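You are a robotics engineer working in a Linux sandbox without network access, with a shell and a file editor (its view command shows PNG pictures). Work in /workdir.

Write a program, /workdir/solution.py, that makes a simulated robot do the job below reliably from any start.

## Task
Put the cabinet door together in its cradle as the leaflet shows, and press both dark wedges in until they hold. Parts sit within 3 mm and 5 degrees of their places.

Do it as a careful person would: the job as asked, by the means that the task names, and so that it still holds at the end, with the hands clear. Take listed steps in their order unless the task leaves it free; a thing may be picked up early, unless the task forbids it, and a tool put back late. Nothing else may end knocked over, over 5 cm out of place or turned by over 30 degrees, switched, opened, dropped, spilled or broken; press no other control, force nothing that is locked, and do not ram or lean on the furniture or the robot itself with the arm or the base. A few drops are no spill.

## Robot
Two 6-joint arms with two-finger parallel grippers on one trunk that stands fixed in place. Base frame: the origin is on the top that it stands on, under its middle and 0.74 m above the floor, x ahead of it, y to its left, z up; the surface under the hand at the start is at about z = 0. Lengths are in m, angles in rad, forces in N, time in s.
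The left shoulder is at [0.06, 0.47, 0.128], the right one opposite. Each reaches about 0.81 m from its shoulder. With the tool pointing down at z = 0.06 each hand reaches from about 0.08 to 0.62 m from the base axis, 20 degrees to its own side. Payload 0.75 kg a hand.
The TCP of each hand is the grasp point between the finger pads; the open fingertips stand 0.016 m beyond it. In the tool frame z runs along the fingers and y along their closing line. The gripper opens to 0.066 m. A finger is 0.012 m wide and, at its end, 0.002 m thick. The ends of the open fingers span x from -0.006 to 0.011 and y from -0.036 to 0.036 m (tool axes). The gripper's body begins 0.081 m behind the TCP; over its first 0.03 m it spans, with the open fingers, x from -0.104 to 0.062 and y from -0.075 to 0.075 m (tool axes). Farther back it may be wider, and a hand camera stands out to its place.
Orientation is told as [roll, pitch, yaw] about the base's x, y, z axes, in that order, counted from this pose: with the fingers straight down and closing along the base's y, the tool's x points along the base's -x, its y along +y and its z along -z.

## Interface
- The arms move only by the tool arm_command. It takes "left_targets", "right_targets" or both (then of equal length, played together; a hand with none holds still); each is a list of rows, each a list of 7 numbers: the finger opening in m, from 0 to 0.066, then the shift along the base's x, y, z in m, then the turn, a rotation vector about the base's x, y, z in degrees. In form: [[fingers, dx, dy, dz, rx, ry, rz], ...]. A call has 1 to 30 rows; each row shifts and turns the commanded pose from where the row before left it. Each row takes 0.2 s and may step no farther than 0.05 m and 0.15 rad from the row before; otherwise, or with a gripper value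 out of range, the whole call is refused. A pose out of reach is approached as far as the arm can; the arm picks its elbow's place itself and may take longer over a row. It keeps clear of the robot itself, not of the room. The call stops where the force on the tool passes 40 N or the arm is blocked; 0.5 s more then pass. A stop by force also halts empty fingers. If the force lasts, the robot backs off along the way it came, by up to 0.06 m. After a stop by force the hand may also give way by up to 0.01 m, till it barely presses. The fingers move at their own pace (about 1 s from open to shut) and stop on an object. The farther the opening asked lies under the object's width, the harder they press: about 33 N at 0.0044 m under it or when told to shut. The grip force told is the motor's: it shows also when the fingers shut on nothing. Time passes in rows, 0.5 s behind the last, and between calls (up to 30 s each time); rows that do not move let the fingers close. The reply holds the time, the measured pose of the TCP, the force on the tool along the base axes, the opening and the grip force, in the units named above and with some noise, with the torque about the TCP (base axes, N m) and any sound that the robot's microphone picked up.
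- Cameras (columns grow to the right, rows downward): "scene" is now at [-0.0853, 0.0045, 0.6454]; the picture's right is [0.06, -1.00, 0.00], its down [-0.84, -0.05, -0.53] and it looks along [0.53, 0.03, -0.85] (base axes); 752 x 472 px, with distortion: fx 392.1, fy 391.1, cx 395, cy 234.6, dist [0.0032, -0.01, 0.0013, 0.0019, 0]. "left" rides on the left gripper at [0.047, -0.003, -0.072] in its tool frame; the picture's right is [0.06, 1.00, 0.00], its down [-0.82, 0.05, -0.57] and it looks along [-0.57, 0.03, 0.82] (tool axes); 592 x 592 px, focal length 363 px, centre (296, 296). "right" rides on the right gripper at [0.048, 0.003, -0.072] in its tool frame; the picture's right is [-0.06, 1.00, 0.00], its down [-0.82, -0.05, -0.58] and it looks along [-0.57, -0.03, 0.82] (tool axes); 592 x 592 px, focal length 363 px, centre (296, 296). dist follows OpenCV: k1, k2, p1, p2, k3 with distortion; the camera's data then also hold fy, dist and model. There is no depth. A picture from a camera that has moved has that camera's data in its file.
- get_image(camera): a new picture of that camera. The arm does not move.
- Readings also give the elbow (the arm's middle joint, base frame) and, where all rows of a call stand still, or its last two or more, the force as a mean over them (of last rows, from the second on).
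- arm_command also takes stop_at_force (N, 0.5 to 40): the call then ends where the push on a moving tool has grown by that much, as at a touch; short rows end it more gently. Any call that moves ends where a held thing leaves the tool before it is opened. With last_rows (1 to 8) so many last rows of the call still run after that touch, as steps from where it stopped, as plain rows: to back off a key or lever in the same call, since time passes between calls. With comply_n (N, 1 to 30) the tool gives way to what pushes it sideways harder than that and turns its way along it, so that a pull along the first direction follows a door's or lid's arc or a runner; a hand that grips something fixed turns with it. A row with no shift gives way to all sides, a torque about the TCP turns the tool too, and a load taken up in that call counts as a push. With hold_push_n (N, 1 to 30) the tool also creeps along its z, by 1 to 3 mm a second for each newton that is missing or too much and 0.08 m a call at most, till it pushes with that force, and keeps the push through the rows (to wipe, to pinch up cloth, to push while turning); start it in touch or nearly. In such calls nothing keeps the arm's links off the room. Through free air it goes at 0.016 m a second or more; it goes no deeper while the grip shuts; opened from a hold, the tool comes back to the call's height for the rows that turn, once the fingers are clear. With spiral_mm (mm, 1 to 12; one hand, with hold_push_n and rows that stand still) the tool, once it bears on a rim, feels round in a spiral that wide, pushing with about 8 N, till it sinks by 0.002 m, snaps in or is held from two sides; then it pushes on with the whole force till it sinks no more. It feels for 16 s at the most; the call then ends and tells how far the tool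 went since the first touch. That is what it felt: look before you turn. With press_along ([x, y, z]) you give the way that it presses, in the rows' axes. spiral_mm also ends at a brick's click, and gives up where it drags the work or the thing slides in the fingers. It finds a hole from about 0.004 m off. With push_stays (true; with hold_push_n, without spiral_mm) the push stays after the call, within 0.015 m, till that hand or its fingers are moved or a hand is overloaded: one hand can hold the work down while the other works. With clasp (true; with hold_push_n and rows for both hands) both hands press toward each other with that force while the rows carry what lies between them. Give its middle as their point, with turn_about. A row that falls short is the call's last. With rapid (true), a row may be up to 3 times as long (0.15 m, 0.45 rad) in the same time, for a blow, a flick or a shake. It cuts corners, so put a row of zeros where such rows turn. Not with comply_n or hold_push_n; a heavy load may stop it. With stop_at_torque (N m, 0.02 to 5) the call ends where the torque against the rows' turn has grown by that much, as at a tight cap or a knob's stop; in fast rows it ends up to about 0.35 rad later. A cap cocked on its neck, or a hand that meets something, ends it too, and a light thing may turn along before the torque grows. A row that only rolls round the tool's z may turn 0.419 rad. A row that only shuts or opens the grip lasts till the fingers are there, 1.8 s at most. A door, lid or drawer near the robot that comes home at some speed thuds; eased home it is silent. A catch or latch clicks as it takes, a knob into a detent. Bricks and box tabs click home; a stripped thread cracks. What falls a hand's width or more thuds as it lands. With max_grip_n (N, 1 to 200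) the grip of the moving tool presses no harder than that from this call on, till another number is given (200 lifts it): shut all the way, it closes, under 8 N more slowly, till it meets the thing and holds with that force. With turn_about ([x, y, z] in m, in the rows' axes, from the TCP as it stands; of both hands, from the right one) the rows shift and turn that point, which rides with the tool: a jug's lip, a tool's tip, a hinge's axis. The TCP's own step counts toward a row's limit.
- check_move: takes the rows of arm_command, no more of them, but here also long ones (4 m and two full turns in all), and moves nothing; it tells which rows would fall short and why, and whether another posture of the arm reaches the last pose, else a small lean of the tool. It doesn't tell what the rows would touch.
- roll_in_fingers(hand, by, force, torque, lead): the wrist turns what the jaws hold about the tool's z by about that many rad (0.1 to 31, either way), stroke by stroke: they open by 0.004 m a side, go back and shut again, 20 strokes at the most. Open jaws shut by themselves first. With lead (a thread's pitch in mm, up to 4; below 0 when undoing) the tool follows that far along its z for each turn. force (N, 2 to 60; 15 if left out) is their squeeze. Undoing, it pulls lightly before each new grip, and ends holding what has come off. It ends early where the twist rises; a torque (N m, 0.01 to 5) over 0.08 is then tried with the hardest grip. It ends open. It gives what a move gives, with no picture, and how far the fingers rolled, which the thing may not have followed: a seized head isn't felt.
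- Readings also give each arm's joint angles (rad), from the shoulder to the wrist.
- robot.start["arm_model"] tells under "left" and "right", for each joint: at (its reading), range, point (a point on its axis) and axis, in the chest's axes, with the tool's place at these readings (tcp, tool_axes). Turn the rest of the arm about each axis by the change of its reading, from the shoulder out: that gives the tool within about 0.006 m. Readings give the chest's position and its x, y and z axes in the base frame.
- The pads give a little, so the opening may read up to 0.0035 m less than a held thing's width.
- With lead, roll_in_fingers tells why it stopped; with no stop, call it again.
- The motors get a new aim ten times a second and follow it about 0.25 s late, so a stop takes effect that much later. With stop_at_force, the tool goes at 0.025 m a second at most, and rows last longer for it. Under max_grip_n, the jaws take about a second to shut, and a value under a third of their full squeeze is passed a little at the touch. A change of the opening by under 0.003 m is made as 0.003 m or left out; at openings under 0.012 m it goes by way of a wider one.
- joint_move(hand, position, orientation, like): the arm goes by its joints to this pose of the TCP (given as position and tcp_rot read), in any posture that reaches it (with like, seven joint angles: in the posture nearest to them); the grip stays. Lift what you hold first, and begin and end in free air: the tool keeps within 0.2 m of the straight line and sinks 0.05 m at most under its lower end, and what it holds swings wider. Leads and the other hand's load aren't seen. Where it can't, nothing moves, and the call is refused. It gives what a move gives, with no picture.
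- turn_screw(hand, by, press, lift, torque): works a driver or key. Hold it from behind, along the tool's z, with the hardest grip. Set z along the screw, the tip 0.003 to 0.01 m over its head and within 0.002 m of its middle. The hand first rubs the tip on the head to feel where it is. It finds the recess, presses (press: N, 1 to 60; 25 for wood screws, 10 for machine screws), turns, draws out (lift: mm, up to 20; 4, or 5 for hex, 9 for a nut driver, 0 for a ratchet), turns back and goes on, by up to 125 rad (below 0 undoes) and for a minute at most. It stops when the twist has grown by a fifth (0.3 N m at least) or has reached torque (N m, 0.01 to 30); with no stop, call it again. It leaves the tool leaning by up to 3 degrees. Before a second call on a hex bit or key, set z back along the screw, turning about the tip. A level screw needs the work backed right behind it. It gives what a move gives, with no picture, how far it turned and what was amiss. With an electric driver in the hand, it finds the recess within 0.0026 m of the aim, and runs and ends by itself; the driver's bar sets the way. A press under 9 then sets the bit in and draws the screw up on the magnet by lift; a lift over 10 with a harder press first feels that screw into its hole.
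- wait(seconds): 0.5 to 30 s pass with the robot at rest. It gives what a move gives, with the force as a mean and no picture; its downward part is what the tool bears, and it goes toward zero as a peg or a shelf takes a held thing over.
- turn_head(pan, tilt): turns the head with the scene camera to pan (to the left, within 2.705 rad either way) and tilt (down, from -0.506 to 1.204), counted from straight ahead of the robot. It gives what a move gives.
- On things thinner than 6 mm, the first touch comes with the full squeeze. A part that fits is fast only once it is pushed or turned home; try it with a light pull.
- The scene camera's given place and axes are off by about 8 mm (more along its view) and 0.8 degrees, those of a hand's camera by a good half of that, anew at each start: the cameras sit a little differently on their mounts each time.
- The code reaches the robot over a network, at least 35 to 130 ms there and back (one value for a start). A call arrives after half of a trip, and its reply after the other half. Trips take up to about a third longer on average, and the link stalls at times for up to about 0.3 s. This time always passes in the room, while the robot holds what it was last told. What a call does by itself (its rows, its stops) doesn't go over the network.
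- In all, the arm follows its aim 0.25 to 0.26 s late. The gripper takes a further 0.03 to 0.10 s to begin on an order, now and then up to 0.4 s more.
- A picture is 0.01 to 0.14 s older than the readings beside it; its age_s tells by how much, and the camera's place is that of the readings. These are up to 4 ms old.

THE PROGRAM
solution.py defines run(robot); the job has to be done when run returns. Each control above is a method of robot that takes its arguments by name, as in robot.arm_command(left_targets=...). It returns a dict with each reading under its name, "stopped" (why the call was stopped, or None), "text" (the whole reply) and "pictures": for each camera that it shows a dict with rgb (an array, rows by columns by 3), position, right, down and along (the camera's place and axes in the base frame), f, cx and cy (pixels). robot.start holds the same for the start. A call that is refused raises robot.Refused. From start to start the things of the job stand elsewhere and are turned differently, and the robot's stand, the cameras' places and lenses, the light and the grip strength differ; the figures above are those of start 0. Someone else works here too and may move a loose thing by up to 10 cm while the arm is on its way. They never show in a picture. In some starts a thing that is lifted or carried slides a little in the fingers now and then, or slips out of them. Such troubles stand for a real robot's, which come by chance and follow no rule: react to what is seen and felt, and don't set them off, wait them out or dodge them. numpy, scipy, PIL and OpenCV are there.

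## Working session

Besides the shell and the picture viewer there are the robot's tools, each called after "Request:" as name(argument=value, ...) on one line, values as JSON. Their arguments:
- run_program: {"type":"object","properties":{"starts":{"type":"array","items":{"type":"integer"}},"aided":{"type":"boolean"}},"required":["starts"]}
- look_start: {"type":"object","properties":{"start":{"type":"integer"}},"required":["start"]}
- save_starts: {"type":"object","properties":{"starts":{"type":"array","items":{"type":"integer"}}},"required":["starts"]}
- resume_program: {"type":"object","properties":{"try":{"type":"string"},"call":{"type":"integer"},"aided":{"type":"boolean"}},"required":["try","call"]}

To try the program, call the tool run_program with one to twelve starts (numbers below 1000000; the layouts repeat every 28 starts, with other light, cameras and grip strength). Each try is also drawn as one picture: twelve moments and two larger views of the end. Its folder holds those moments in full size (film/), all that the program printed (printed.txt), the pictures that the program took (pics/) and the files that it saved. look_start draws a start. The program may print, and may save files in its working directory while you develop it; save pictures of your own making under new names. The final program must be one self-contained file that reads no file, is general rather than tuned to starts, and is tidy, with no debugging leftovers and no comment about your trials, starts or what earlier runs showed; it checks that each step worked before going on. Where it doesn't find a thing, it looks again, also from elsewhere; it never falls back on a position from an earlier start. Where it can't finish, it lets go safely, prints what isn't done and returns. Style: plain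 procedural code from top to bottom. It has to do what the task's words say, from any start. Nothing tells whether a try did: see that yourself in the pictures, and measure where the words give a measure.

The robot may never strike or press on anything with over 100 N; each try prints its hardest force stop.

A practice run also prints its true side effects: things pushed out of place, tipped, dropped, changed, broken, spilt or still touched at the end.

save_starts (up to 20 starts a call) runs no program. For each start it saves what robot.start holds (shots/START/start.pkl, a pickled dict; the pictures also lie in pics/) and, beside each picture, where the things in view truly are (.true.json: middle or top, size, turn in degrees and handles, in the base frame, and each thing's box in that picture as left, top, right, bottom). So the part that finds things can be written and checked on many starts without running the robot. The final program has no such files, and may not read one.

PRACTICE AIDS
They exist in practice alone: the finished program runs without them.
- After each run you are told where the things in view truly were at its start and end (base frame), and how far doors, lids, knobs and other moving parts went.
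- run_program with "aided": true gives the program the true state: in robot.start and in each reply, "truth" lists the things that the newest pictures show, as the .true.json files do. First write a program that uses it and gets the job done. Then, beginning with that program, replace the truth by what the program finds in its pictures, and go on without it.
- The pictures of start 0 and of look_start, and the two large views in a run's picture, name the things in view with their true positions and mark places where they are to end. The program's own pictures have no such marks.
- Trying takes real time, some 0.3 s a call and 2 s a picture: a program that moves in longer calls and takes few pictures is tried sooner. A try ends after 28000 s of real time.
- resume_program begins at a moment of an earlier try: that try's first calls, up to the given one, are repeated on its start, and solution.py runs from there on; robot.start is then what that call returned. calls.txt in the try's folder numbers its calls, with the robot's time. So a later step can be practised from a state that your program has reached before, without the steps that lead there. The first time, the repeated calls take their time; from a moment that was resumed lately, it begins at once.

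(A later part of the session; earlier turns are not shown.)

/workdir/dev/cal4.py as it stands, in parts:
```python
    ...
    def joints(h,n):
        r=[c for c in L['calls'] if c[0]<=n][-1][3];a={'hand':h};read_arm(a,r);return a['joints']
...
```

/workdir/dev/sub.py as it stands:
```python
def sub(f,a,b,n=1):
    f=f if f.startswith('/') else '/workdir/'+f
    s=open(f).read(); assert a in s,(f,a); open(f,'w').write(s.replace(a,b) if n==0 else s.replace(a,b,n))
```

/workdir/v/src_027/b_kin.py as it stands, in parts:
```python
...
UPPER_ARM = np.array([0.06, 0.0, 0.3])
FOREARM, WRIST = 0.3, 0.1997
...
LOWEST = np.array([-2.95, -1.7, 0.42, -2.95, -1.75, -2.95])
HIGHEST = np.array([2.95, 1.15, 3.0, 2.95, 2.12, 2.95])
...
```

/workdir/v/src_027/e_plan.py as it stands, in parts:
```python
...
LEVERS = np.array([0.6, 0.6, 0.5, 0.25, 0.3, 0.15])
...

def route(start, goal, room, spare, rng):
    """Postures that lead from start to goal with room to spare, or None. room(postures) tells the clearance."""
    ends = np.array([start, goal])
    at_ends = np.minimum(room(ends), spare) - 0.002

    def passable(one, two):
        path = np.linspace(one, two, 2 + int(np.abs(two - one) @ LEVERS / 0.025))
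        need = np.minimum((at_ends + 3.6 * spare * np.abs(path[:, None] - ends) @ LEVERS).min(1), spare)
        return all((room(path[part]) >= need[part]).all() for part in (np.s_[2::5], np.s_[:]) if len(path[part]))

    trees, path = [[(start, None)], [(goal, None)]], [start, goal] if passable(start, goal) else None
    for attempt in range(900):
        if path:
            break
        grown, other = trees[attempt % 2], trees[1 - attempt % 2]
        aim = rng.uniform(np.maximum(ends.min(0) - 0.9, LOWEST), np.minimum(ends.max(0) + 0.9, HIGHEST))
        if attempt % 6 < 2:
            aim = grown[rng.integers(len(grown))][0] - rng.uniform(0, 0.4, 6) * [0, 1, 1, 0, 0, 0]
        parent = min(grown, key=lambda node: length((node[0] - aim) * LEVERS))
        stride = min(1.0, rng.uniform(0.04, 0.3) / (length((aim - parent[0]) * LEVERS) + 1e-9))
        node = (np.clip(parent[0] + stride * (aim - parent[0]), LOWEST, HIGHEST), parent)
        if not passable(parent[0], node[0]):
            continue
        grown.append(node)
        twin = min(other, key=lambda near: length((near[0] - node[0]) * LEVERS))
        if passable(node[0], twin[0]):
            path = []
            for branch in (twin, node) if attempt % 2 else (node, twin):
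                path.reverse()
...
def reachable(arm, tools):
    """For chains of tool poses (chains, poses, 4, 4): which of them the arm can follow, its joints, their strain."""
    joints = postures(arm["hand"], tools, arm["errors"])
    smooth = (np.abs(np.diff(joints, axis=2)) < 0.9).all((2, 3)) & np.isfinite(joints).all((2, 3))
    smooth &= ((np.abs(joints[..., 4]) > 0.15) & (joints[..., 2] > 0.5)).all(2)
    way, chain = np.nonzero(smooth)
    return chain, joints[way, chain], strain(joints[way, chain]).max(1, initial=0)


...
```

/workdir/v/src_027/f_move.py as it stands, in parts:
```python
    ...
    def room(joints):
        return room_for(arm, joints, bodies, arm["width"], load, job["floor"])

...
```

```bash
cd /workdir; export OMP_NUM_THREADS=1 OPENBLAS_NUM_THREADS=1; python3 - <<'E'
exec(open('/workdir/dev/sub.py').read())
F='src/e_plan.py'
sub(F,'''    at_ends = np.minimum(room(ends), spare) - 0.002

    def passable(one, two):
        path = np.linspace(one, two, 2 + int(np.abs(two - one) @ LEVERS / 0.025))
''','''    at_ends = np.minimum(room(ends), spare) - 0.002
    lowest = np.r_[LOWEST[:2], 0.75, LOWEST[3:]]        # the elbow stays well bent

    def passable(one, two):
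        path = np.linspace(one, two, 2 + int(np.abs(two - one) @ LEVERS / 0.025))
        if outreach(path).min() < min(0.08, outreach(ends).min() - 0.001):
            return False
''')
sub(F,'np.maximum(ends.min(0) - 0.9, LOWEST)','np.maximum(ends.min(0) - 0.9, lowest)')
sub(F,'node = (np.clip(parent[0] + stride * (aim - parent[0]), LOWEST, HIGHEST), parent)','node = (np.clip(parent[0] + stride * (aim - parent[0]), np.minimum(lowest, parent[0]), HIGHEST), parent)')
sub(F,'''def route(start''','''def outreach(joints):
    """How far the wrist is ahead of the waist's axis. Near that axis the robot may choose to swing the waist round."""
    return (UPPER_ARM[0] * np.cos(joints[..., 1]) + UPPER_ARM[2] * np.sin(joints[..., 1])
            + FOREARM * np.sin(joints[..., 1] + joints[..., 2]))


def route(start''')
sub(F,'& (joints[..., 2] > 0.5)).all(2)','& (joints[..., 2] > 0.6) & (outreach(joints) > 0.08)).all(2)')
E
dev/lg.sh 027_start159 905 965 a; cat src/i_job.py
```

```text
 905 1006.1     edge [[-0.3, -0.3, 0.6]] -> [[-1.0, -1.2, -2.7]] F [-1. -2. -1.]
 906 1007.1     edge [[-1.0, -1.2, -2.7]] -> [[0.2, -0.0, -0.8]] F [ 2.  0. -1.]
 907 1008.1     edge [[0.2, -0.0, -0.8]] -> [[0.1, 0.2, -0.4]] F [ 1.  1. -0.]
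 907 1008.1     -> 0.3
 908 1008.9    steer r [-0.0 -0.1 -5.0|-0.3 0.2 0.1] miss [0.3 0.3 -0.6|0.2 0.1 0.4] F [ 0. -0.  3.]
 909 1009.6    steer r [-0.3 -0.3 -5.0|-0.2 -0.1 -0.4] miss [0.2 0.0 4.9|0.6 -0.6 0.2] F [2. 2. 6.]
 909 1009.6    -> [ 325.6  -187.8   240.09]
 910 1010.8   TEXT heard: snap
 910 1010.8   press [15] moved [-0.3 0.0 -1.5|-0.5 0.5 -0.0] F [-2. -1. 14.] off [-0.8 -0.7 -1. ]
 911 1011.6   press [21] moved [0.2 0.1 -0.2|-0.1 0.1 -0.0] F [-0.  0. 21.] off [-0.7 -0.7 -1.1]
 912 1012.6   press [27] moved [0.2 -0.1 -0.1|-0.1 -0.0 0.0] F [-2. -1. 22.] off [-0.5 -0.8 -1.2]
 913 1013.4   press [30] moved [0.4 0.3 -0.0|0.0 -0.1 0.0] F [-0. -1. 28.] off [-0.  -0.5 -1.2]
 914 1014.2   press [30] moved [0.1 -0.0 -0.0|0.0 -0.0 -0.0] F [-0. -2. 28.] off [ 0.1 -0.5 -1.2]
 915 1015.2   press [9] moved [-0.3 -0.1 0.3|-0.1 0.0 0.0] F [ 0. -0. 14.] off [-0.2 -0.6 -0.9]
 916 1016.8   steer r [-0.5 -0.3 47.6|0.1 0.1 -0.2] miss [-0.2 0.5 -2.6|-0.5 0.4 -0.0] F [-2. -3. -1.]
 918 1017.8   snap left s0.66 n176 [-0.2 -0.0 0.1|0.0 0.0 0.0] 
 919 1017.8   snap right s0.93 n101 [-0.1 0.2 0.0|0.0 0.0 0.0] 
 920 1017.8   snap scene s0.95 n220 [-0.0 -0.0 -0.0|-0.0 0.0 0.0] 
 920 1017.8   check_placed 
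 920 1017.8    refit wedge 2 1 918:s0.85 w0.67 n64 moved [-0.4 -0.0 -0.4|-0.1 -0.0 0.0] seat [0.4 0.0 0.5|0.1 0.0 0.0]
 926 1026.6  snap scene s0.93 n220 [-0.0 -0.0 0.0|0.0 -0.0 0.0] 
 926 1026.6  take_one ['wedge 1']
 933 1034.8   snap right s0.83 n272 [0.2 0.0 0.4|0.1 0.0 -0.0] 
 937 1039.8   snap right s0.91 n121 [0.3 0.2 0.1|0.0 0.0 -0.0] 
 937 1039.8   refit wedge 1 1 933:s0.91 w0.70 n109 moved [0.7 0.3 2.2|-6.2 -12.8 1.6] seat [52.7 161.7 -189.5|4.2 -121.0 -129.4]
 937 1039.8   pick wedge 1 right clx ap[-0.  -0.9 -0.5] pin[ 0  3 17] cost 1.9
 941 1046.9    snap scene s0.94 n216 [-0.0 -0.0 -0.0|0.0 0.0 -0.0] 
 942 1046.9    snap right s0.86 n89 [0.2 0.1 -0.5|0.0 -0.0 -0.0] 
 942 1046.9    refit wedge 1 1 941:s0.78 w0.66 n20 942:s0.64 w0.48 n71 moved [0.0 0.0 -0.7|-0.1 0.0 -0.2] seat [52.7 161.7 -190.2|4.1 -121.0 -129.6]
 942 1046.9    close_on 
 942 1046.9     settle 
 943 1048.5      steer r [-2.1 5.8 -14.5|-0.2 -0.1 -0.2] miss [-0.5 0.5 -0.7|-0.0 0.2 0.3] F [1. 0. 1.]
 944 1049.5      edge [[-0.5, 0.5, -0.7]] -> [[0.1, 0.2, 0.8]] F [3. 1. 0.]
 944 1049.5      -> 0.8
 945 1050.4     steer r [-0.4 4.2 -9.7|-0.3 0.3 0.2] miss [-1.1 -0.3 -0.7|0.1 0.1 0.1] F [0. 0. 1.]
 946 1051.2     steer r [0.7 4.7 -8.3|-0.1 -0.1 -0.1] miss [-1.8 0.4 -0.6|0.0 0.2 0.1] F [0. 0. 1.]
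 947 1052.1     steer r [1.4 4.0 -8.4|-0.0 -0.2 -0.1] miss [-0.7 -1.9 1.7|0.1 -0.1 0.4] F [-5. -8. 21.]
 947 1052.1     settle 
 948 1053.1      edge [[-0.7, -1.9, 1.7]] -> [[-0.6, -1.9, 1.6]] F [ -5. -12.  22.]
 949 1054.1      edge [[-0.6, -1.9, 1.6]] -> [[-0.6, -2.0, 1.4]] F [ -6. -11.  26.]
 950 1055.1      edge [[-0.6, -2.0, 1.4]] -> [[-0.5, -2.0, 1.4]] F [ -6. -11.  23.]
 950 1055.1      -> 2.5
 951 1056.0     STOPPED arm_command stopped in row 1 (right hand): the force on the tool passed its limit at 48 N (the readings are from after the stop); the commanded pose is now the measured one
 951 1056.0  TROUBLE a move was stopped: stopped in row 1 (right hand): the force on the tool passed its limit at 48 N (the readings are from after the stop); the commanded pose is now the measured one
 957 1061.9  snap scene s0.93 n221 [-0.0 -0.0 -0.0|0.0 -0.0 -0.0] 
 957 1061.9  take_one ['wedge 1']
 957 1061.9   pick wedge 1 right clx ap[-0.  -0.8 -0.6] pin[ 0  6 14] cost 2.7
 962 1069.5    snap scene s0.94 n216 [-0.0 -0.0 0.0|-0.0 -0.0 0.0] 
 963 1069.5    snap right s0.95 n98 [0.2 0.2 -0.4|0.0 -0.0 -0.0] 
 963 1069.5    refit wedge 1 1 962:s0.78 w0.63 n20 963:s0.71 w0.53 n55 moved [-1.2 1.8 -0.2|-0.1 0.0 -0.1] seat [53.9 159.9 -190.3|4.0 -121.0 -129.8]
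 963 1069.5    close_on 
 963 1069.5     settle 
 964 1071.3      steer r [-3.7 9.7 -14.8|0.0 0.7 -0.7] miss [-0.0 0.5 -0.6|0.3 0.2 -0.2] F [ 1. -0.  1.]
 965 1072.3      edge [[-0.0, 0.6, -0.6]] -> [[-1.9, 0.4, 0.0]] F [ 1.  0. -2.]
 965 1072.3      -> 1.9
# ---------------------------------------------------------------- putting parts in

def plan_put(job, arm):
    """The best seat for the part as it is held now, or None."""
    kind = job["things"][arm["held"]]["kind"]
    flips = np.array(SYMMETRIES[kind])
    plans = []
    for seat in seats_for(job, kind):
        index, joints, cost = seat_holds(job, arm, arm["held"], seat, flips @ inverse(arm["grip"]), arm["width"])
        plans += [{"cost": cost[k], "seat": seat, "flip": flips[index[k]], "joints": joints[k]}
                  for k in range(len(index))]
    return min(plans, key=lambda plan: plan["cost"] + 3 * length(plan["seat"][:3, 3] - SHOULDER[arm["hand"]])
               * (kind == "wedge"), default=None)


def watch(job, arm, name, frame, points, keep_off, earlier=()):
    """Takes the free hand to where its camera best adds to the scene camera and earlier views in placing a part."""
    body, others, marks = (SHAPES[job["things"][name]["kind"]], frame), bodies_of(job, name), jig_points(job)
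    scene = {**job["scene lens"], "pose": job["scene"][0], "robot": arm_bodies(job["arms"][OTHER[arm["hand"]]])}
    known = np.linalg.inv(spread_of(0.003, 0.03)) + sum(sharpness(view, body, others) for view in (scene, *earlier)) / 4
    points = apply(frame, points)
    carries = np.array([carried_to(frame[:3, 3], point)[:3] for point in points])

    def liking(view, joints):
        doubt = carries @ np.linalg.inv(known + sharpness(view, body, others)) @ np.swapaxes(carries, 1, 2)
        blur = np.einsum("nii,i->", doubt, [1, 1, 0.2]) / len(points) + 0.0002 ** 2
        return 0.5 * showing(view, marks, bodies_of(job)).mean() - 0.6 * np.log(blur)

    around = np.vstack([points + offset for offset in job["rng"].normal(size=(16, 3)) * [0.006, 0.008, 0.006]])
    for near in 0.4 * np.ptp(around, axis=0).max() + np.array([0.13, 0.22, 0.33]):
        views = look_at(job, arm, around + [0, 0, 0.012], (near, near + 0.11), liking, [name], keep_off)
        if views:
            break
    return views


def tips_of(thing):
    """How far each of the part's leading points is from its place in the door, along the seat's axes."""
    tips = np.array(FITS[thing["kind"]]["tips"])
    return apply(inverse(thing["seat"]) @ thing["pose"], tips) - tips


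def height_of(thing):
    return tips_of(thing)[:, 2]


def astray(thing):
    return np.abs(tips_of(thing)[:, :2]).max()


def line_up(job, arm, watcher, rim):
    """Brings the held part's leading points just over a rim that they have to pass."""
    thing = job["things"][arm["held"]]
    fit = FITS[thing["kind"]]
    for _ in range(4):
        if hand_room(job, arm, fit["release"], arm["width"]) < -0.001:
            raise RuntimeError(f"the {thing['kind']} has turned too far in the hand")
        settle(job, arm, thing["seat"] @ shift(z=rim + 0.004) @ inverse(arm["grip"]),
               apply(arm["grip"], fit["tips"]), (1, 1, 0.3))
        before = tips_of(thing)
        measure_held(job, arm, pictures(job, watcher["hand"], "scene"))
        if np.abs(before - tips_of(thing)).max() < 0.001:
            return


def wiggle(job, arm, thing, height, radius):
    """Moves the part round in small circles while it bears lightly on what has stopped it."""
    twist = radius / PITCH if thing["kind"] == "upper stile" else 0
    follow(job, arm, [thing["seat"] @ shift(radius * np.cos(angle) * (not twist or angle < 7), radius * np.sin(angle), height)
                      @ turn(z=twist * np.cos(angle) * (angle > 7)) @ inverse(arm["grip"])
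                      for angle in np.arange(17) * np.pi / 4] + [thing["seat"] @ shift(z=height) @ inverse(arm["grip"])])


def lower(job, arm, thing, stop, radius):
    """Lowers the lined-up part to this height. Where it catches or is turned aside, it ends after a wiggle."""
    fit = FITS[thing["kind"]]
    height, stalls = height_of(thing).mean(), 0
    while height > stop + 0.001 and stalls < 3:
        near_rim = any(-0.006 < height - rim < 0.012 for rim in fit["rims"])
        aim = max(height - (0.005 if near_rim else 0.01), stop - 0.002)
        edge_toward(job, arm, thing["seat"] @ shift(z=aim) @ inverse(arm["grip"]), apply(arm["grip"], fit["tips"]),
                    (1, 1, 0.7), False)
        if height - height_of(thing).mean() < 0.3 * (height - aim) or astray(thing) > 0.004:
            if height > stop + 0.003:
                return wiggle(job, arm, thing, max(aim, height - 0.007), radius)
            stalls += 1
        height = height_of(thing).mean()


def pass_rim(job, arm, watcher, rim):
    """Takes a panel just past a rim. A corner that catches turns it in the hand; then it is lifted and set aside."""
    thing = job["things"][arm["held"]]
    for _ in range(5):
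        lower(job, arm, thing, rim - 0.004, 0.0017)
        measure_held(job, arm, pictures(job, watcher["hand"], "scene"))
        heights = height_of(thing)
        if heights.max() < rim - 0.001:
            return True
        line_up(job, arm, watcher, max(rim, heights.max()))
        arm["grip"] = arm["grip"] @ shift(y=np.clip(0.3 * (heights[1] - heights[0]), -0.0008, 0.0008))
    return False


def ease_in(job, arm, watcher):
    """Lowers the part to where it is checked, and looks at it after each catch. Gives True if it is in its slot."""
    thing = job["things"][arm["held"]]
    check, rims = FITS[thing["kind"]]["check"], FITS[thing["kind"]]["rims"]
    if thing["kind"] == "panel" and not all(pass_rim(job, arm, watcher, rim) for rim in rims[:2]):
        return False
    for radius in (0.0017, 0.0023, 0.0029, 0.0029, 0.0017):
        lower(job, arm, thing, check, radius)
        measure_held(job, arm, pictures(job, watcher["hand"], "scene"))
        if length(difference(thing["pose"], thing["seat"])[3:]) > 0.12 or astray(thing) > 0.008:
            break
        if height_of(thing).max() < check + 0.005:
            return True
        if height_of(thing).min() > rims[0] - 0.0015:
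            line_up(job, arm, watcher, rims[0])
    return False


def hand_room(job, arm, height, opening):
    """The clearance that the arm would have with its part at this height over the seat."""
    tool = job["things"][arm["held"]]["seat"] @ shift(z=height) @ inverse(arm["grip"])
    joints = postures(arm["hand"], tool, arm["errors"])[int(arm["joints"][4] < 0)]
    return room_for(arm, joints, bodies_of(job, arm["held"]), opening)[0] if np.isfinite(joints).all() else -1


def lowest_free(job, arm):
    """How low the held part can be taken before the hand comes too near the door."""
    height = FITS[job["things"][arm["held"]]["kind"]]["release"]
    while height > 0.005 and hand_room(job, arm, height - 0.002, arm["width"] + SLACK) > 0.003:
        height -= 0.002
    return height


def draw_out(job, arm):
    """Lifts the held part straight up if it stands in the door."""
    thing = job["things"][arm["held"]]
    corners = np.vstack(SHAPES[thing["kind"]]["solids"])
    for seat in seats_for(job, thing["kind"]):
        height = apply(thing["pose"], corners)[:, 2].min() - apply(seat, corners)[:, 2].min()
        rise = FITS[thing["kind"]]["rims"][0] + HOVER - height
        if length(thing["pose"][:2, 3] - seat[:2, 3]) < 0.02 and 0.008 < rise < 0.2:
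            steer(job, arm, shift(z=rise) @ tool_of(arm))


def put(job, arm, plan):
    """Lines the held part up over its seat, lowers it in and lets go."""
    name, watcher = arm["held"], job["arms"][OTHER[arm["hand"]]]
    thing, seat = job["things"][name], plan["seat"]
    fit = FITS[thing["kind"]]
    arm["grip"] = arm["grip"] @ plan["flip"]
    thing["seat"] = seat
    park(job, watcher)
    travel(job, arm, plan["joints"][-1])
    swept, views = [body for at in plan["joints"] for body in arm_bodies(arm, at)], []
    for _ in range(3):
        planned = thing["pose"]
        views = watch(job, watcher, name, planned, fit["tips"], swept, views)
        measure_held(job, arm, pictures(job, arm["hand"]), views + pictures(job, "scene"))
        check_unmoved(thing, planned, inverse(arm["grip"]), 2)
        line_up(job, arm, watcher, fit["rims"][0])
        if ease_in(job, arm, watcher):
            break
        draw_out(job, arm)
    else:
        arm["failed"].append(seat @ shift(z=fit["release"]) @ inverse(arm["grip"]))
        raise RuntimeError(f"the {thing['kind']} doesn't go in")
    thing["pose"] = seat @ shift(z=height_of(thing).mean())
    arm["grip"] = inverse(tool_of(arm)) @ thing["pose"]
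    lower(job, arm, thing, lowest_free(job, arm), 0.0012)
    arm["held"] = None
    thing.update(state="placed", pushes=0, puts=thing["puts"] + 1, pose=seat @ shift(z=height_of(thing).mean() / 2))
    set_fingers(job, arm, widest(arm, plan["joints"][:2], arm["width"], bodies_of(job, name)))
    back_off(job, arm)
    check_placed(job, name, pictures(job, *HANDS, "scene"))


def check_placed(job, name, views):
    """Measures how high a part stands in the door. One that has left its slot counts as loose again."""
    thing = job["things"][name]
    thing["pose"] = thing["seat"] @ shift(z=max(height_of(thing).mean(), 0))
    doubt = own_spread(thing["seat"], np.array([0.0005, 0.0007, 0.003]), np.array([0.015, 0.005, 0.005]))
    if refit(job, name, [[view for view in views if view.get("fitted")]], doubt) < 1:
        thing["misses"] += 1
        lose(job, name)
    if not in_slot(thing):
        thing["state"] = "loose"
        raise RuntimeError(f"the {thing['kind']} stands askew")


def push_home(job, name):
    """Presses on the top of a placed part, on the side that stands higher, with the shut fingertips."""
    thing = job["things"][name]
    fit = FITS[thing["kind"]]
    top = np.r_[0, fit["push"][0] * np.sign(fit["tips"][height_of(thing).argmax()][1]), SHAPES[thing["kind"]]["high"][2]]
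    thing["pushes"] += 1
    plan = cheapest(touches(job, name, pose(thing["seat"][:3, :3], apply(thing["pose"], top)), np.zeros(3), STEEP))
    if not plan:
        raise RuntimeError(f"the {thing['kind']} can't be reached from above")
    arm, watcher = plan["arm"], job["arms"][OTHER[plan["arm"]["hand"]]]
    park(job, watcher)
    set_fingers(job, arm, 0)
    travel(job, arm, plan["joints"][0])
    views = watch(job, watcher, name, thing["pose"], [top], [body for at in plan["joints"] for body in arm_bodies(arm, at)])
    check_placed(job, name, views + pictures(job, arm["hand"], "scene"))
    touch, snaps = pose(thing["seat"][:3, :3], apply(thing["pose"], top)) @ plan["tool"], job["snaps"]
    try:
        feel_down(job, arm, touch, height_of(thing).max() + 0.003)
        for share in (0.5, 0.7, 0.9, 1, 1, 0.3):
            if thing["kind"] == "wedge" and job["snaps"] == snaps:
                top[1] -= 0.0008        # it only snaps fast if its head doesn't lean outward
            press(job, arm, thing["seat"] @ shift(*top) @ plan["tool"], fit["push"][1] * share)
    finally:
        thing["fast"] |= job["snaps"] > snaps
        steer(job, arm, shift(z=BACK_OFF) @ touch)
    thing["pose"] = shift(z=-height_of(thing).mean() / 2) @ thing["pose"]
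    check_placed(job, name, pictures(job, *HANDS, "scene"))


def seated(thing):
    """Whether the part is down in its seat, and a wedge also has snapped fast."""
    if thing["state"] != "placed" or thing["kind"] == "wedge":
        return thing["state"] == "placed" and thing["fast"] and height_of(thing).max() < 0.0035
    return height_of(thing).mean() < 0.0025 and height_of(thing).max() < 0.0035


# ---------------------------------------------------------------- the job

STEPS = [["rail 1", "rail 2", "rail 3"], ["panel 1", "panel 2"], ["upper stile"], ["wedge 1", "wedge 2"]]
PUSHES = 2              # on a part that stands proud, before it is taken out and put in anew
ROUNDS = 70             # of work on the door, of which about 22 are needed if nothing goes wrong


def lying_on(job, name):
    """The loose things that would be lifted along with this one."""
    thing = job["things"][name]
    points = apply(thing["pose"], SHAPES[thing["kind"]]["points"])
    lifted = np.vstack([points + [0, 0, lift] for lift in (0.008, 0.02, 0.035)])
    return [other for other, loose in job["things"].items()
            if other != name and loose["state"] == "loose" and loose["pose"][2, 3] > thing["pose"][2, 3] - 0.005
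            and loose["kind"] in RAILS and within(SHAPES["rail"], apply(inverse(loose["pose"]), lifted), -0.002).any()]


def hemmed_in(job, name):
    """Whether the growing door would keep the hands from taking this part well."""
    thing = job["things"][name]
    tools, widths, costs = GRASPS[thing["kind"]]
    around, least = bodies_of(job, *(other for other in LOOSE if other != "leaflet")), []
    for bodies in (around, around + door_to_come(job, thing["kind"])):
        found = [holds(arm, thing["pose"] @ tools, widths + SLACK, lift_for(thing), bodies) for arm in job["arms"].values()]
        least.append(min((cost + costs[index]).min(initial=9) for index, _, cost in found))
    return least[1] > least[0] + 0.4


def in_the_way(job):
    """Whether the upper stile should be moved aside now, before the door grows beside it."""
    stile = job["things"]["upper stile"]
    return stile["moves"] < 2 and not lying_on(job, "upper stile") and hemmed_in(job, "upper stile")


def take_one(job, names):
    """Picks up one of the named parts: the uppermost first, and before others one that the door would hem in."""
    things = job["things"]
    order = sorted(names, key=lambda name: 0.01 * things[name]["misses"] + len(lying_on(job, name))
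                   - things[name]["pose"][2, 3] - 0.03 * (things[name]["kind"] in RAILS and hemmed_in(job, name)))
    for name in order:
        if things[name]["kind"] == "wedge" and things[name]["tumbled"]:
            read_taper(job, name)
        lying = things[name]["pose"][2, 3] < 0.025
        plan = not (lying and things[name]["misses"] > 2) and plan_pick(job, name)
        if plan:
            return pick(job, name, plan)
        plan = things[name]["kind"] == "wedge" and plan_tweeze(job, name)
        if plan:
            pick(job, name, plan)
            things[name]["tumbled"] = True
            return set_down(job, plan["arm"])
        plan = things[name]["misses"] < 5 and plan_scoop(job, name)
        if plan:
            return scoop(job, name, plan)
    drag(job, min(order, key=lambda name: things[name]["moves"] // 2))


def deliver(job, arm):
    """Puts the held part into the door, after handing it over where this hold won't do."""
    name, thing = arm["held"], job["things"][arm["held"]]
    thing["tries"] += 1
    if thing["tries"] > 7:
        let_go(job, arm)
    draw_out(job, arm)
    if thing["tries"] > 4:
        thing.update(kind=LOOSE.get(name, thing["kind"]), tumbled=True)
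        return set_down(job, arm)
    if thing["kind"] == "rail" or (thing["kind"] == "upper stile" and thing["tumbled"]):
        read_grooves(job, arm)
    for _ in range(5):
        taker = job["arms"][OTHER[arm["hand"]]]
        plan = plan_put(job, arm)
        if plan and plan["cost"] < HAND_OVER:
            return put(job, arm, plan)
        better = plan_hand_over(job, arm, good_grasps(job, taker, name))
        if plan and not better:
            return put(job, arm, plan)
        if not better and thing["kind"] != "wedge":
            better = plan_hand_over(job, arm, GRASPS[thing["kind"]])
        if not better:
            break
        hand_over(job, arm, better)
        arm = taker
    set_down(job, arm)
    raise RuntimeError(f"no hold was found with which the {thing['kind']} can be put in")


def plan_relay(job, name, waiting):
    """How to take a wedge on from its slot to the other one, where the next wedge would be hard to bring."""
    thing = job["things"][name]
    if thing["kind"] != "wedge" or thing["pushes"] or not waiting:
        return None
    taken, free, stock = (frame[:3, 3] for frame in (thing["seat"], seats_for(job, "wedge")[0],
                                                     job["things"][waiting[0]]["pose"]))
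    if length(free - stock) < length(taken - stock):
        return None
    onward = plan_pick(job, name, hands=[min(HANDS, key=lambda hand: length(SHOULDER[hand] - free))])
    direct = plan_pick(job, waiting[0])
    return onward if onward and not (direct and direct["cost"] < onward["cost"] + 0.4) else None


def unfinished(thing):
    """Whether there is still something to be tried with this part."""
    tried_all = thing["state"] == "placed" and thing["pushes"] >= PUSHES and (thing["puts"] >= 4 or thing["fast"])
    return not seated(thing) and not tried_all


def build_door(job):
    """Does the next thing toward the finished door. Gives True once there is nothing more to do."""
    things = job["things"]
    holder = next((arm for arm in job["arms"].values() if arm["held"]), None)
    if not holder and any(thing["state"] == "lost" for thing in things.values()):
        check_loose(job)
    step = next((names for names in STEPS if any(unfinished(things[name]) for name in names)), [])
    proud = [name for name in step if things[name]["state"] == "placed" and unfinished(things[name])]
    waiting = [name for name in step if things[name]["state"] != "placed"]
    if holder and holder["held"] not in step:
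        set_down(job, holder)
    elif holder:
        deliver(job, holder)
    elif proud and things[proud[0]]["pushes"] >= PUSHES:
        things[proud[0]]["state"] = "loose"
    elif proud:
        relay = plan_relay(job, proud[0], waiting)
        if relay:
            park(job, job["arms"][OTHER[relay["arm"]["hand"]]])
            pick(job, proud[0], relay)
        else:
            push_home(job, proud[0])
    elif waiting:
        if check_loose(job):
            return False
        aside = things["upper stile"]["state"] == "loose" and "upper stile" not in step and in_the_way(job)
        plan = aside and plan_pick(job, "upper stile", onward=False)
        if plan:
            pick(job, "upper stile", plan)
        else:
            take_one(job, waiting)
    return not (holder or step) and not check_loose(job)


def clear_hands(job):
    for arm in job["arms"].values():
        if arm["held"]:
            draw_out(job, arm)
            set_down(job, arm)
    for arm in job["arms"].values():
        park(job, arm)
    return True


def recover(job):
    """Opens fingers that have shut on something by chance, and measures a held part anew after a knock."""
    for arm in job["arms"].values():
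        if not arm["held"] and arm["opening"] == 0 and arm["width"] > 0.003:
            set_fingers(job, arm, arm["width"] + 0.012)
        if arm.pop("knocked", False) and arm["held"]:
            measure_held(job, arm, *singly(job, "scene", arm["hand"]))


def persist(job, step, most):
    """Repeats a step until it tells that its work is done. Gives up if one trouble comes again and again."""
    troubles = []
    for _ in range(most):
        try:
            recover(job)
            if step(job):
                return True
            troubles = []
        except RuntimeError as trouble:
            print(f"Trouble: {trouble}.")
            troubles.append(str(trouble))
            if troubles[-7:].count(troubles[-1]) == 7:
                break
    return False


def run(robot):
    job = begin(robot)
    if persist(job, find_jig, 3) and persist(job, survey, 3):
        persist(job, build_door, ROUNDS)
    clear = persist(job, clear_hands, 5)
    missing = [name for names in STEPS for name in names if name not in job["things"] or not seated(job["things"][name])]
    print(f"Not done: {', '.join(missing)}." if missing else "The door is together and both wedges hold.")
    if not clear:
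        print("Not done: taking the hands clear.")
```

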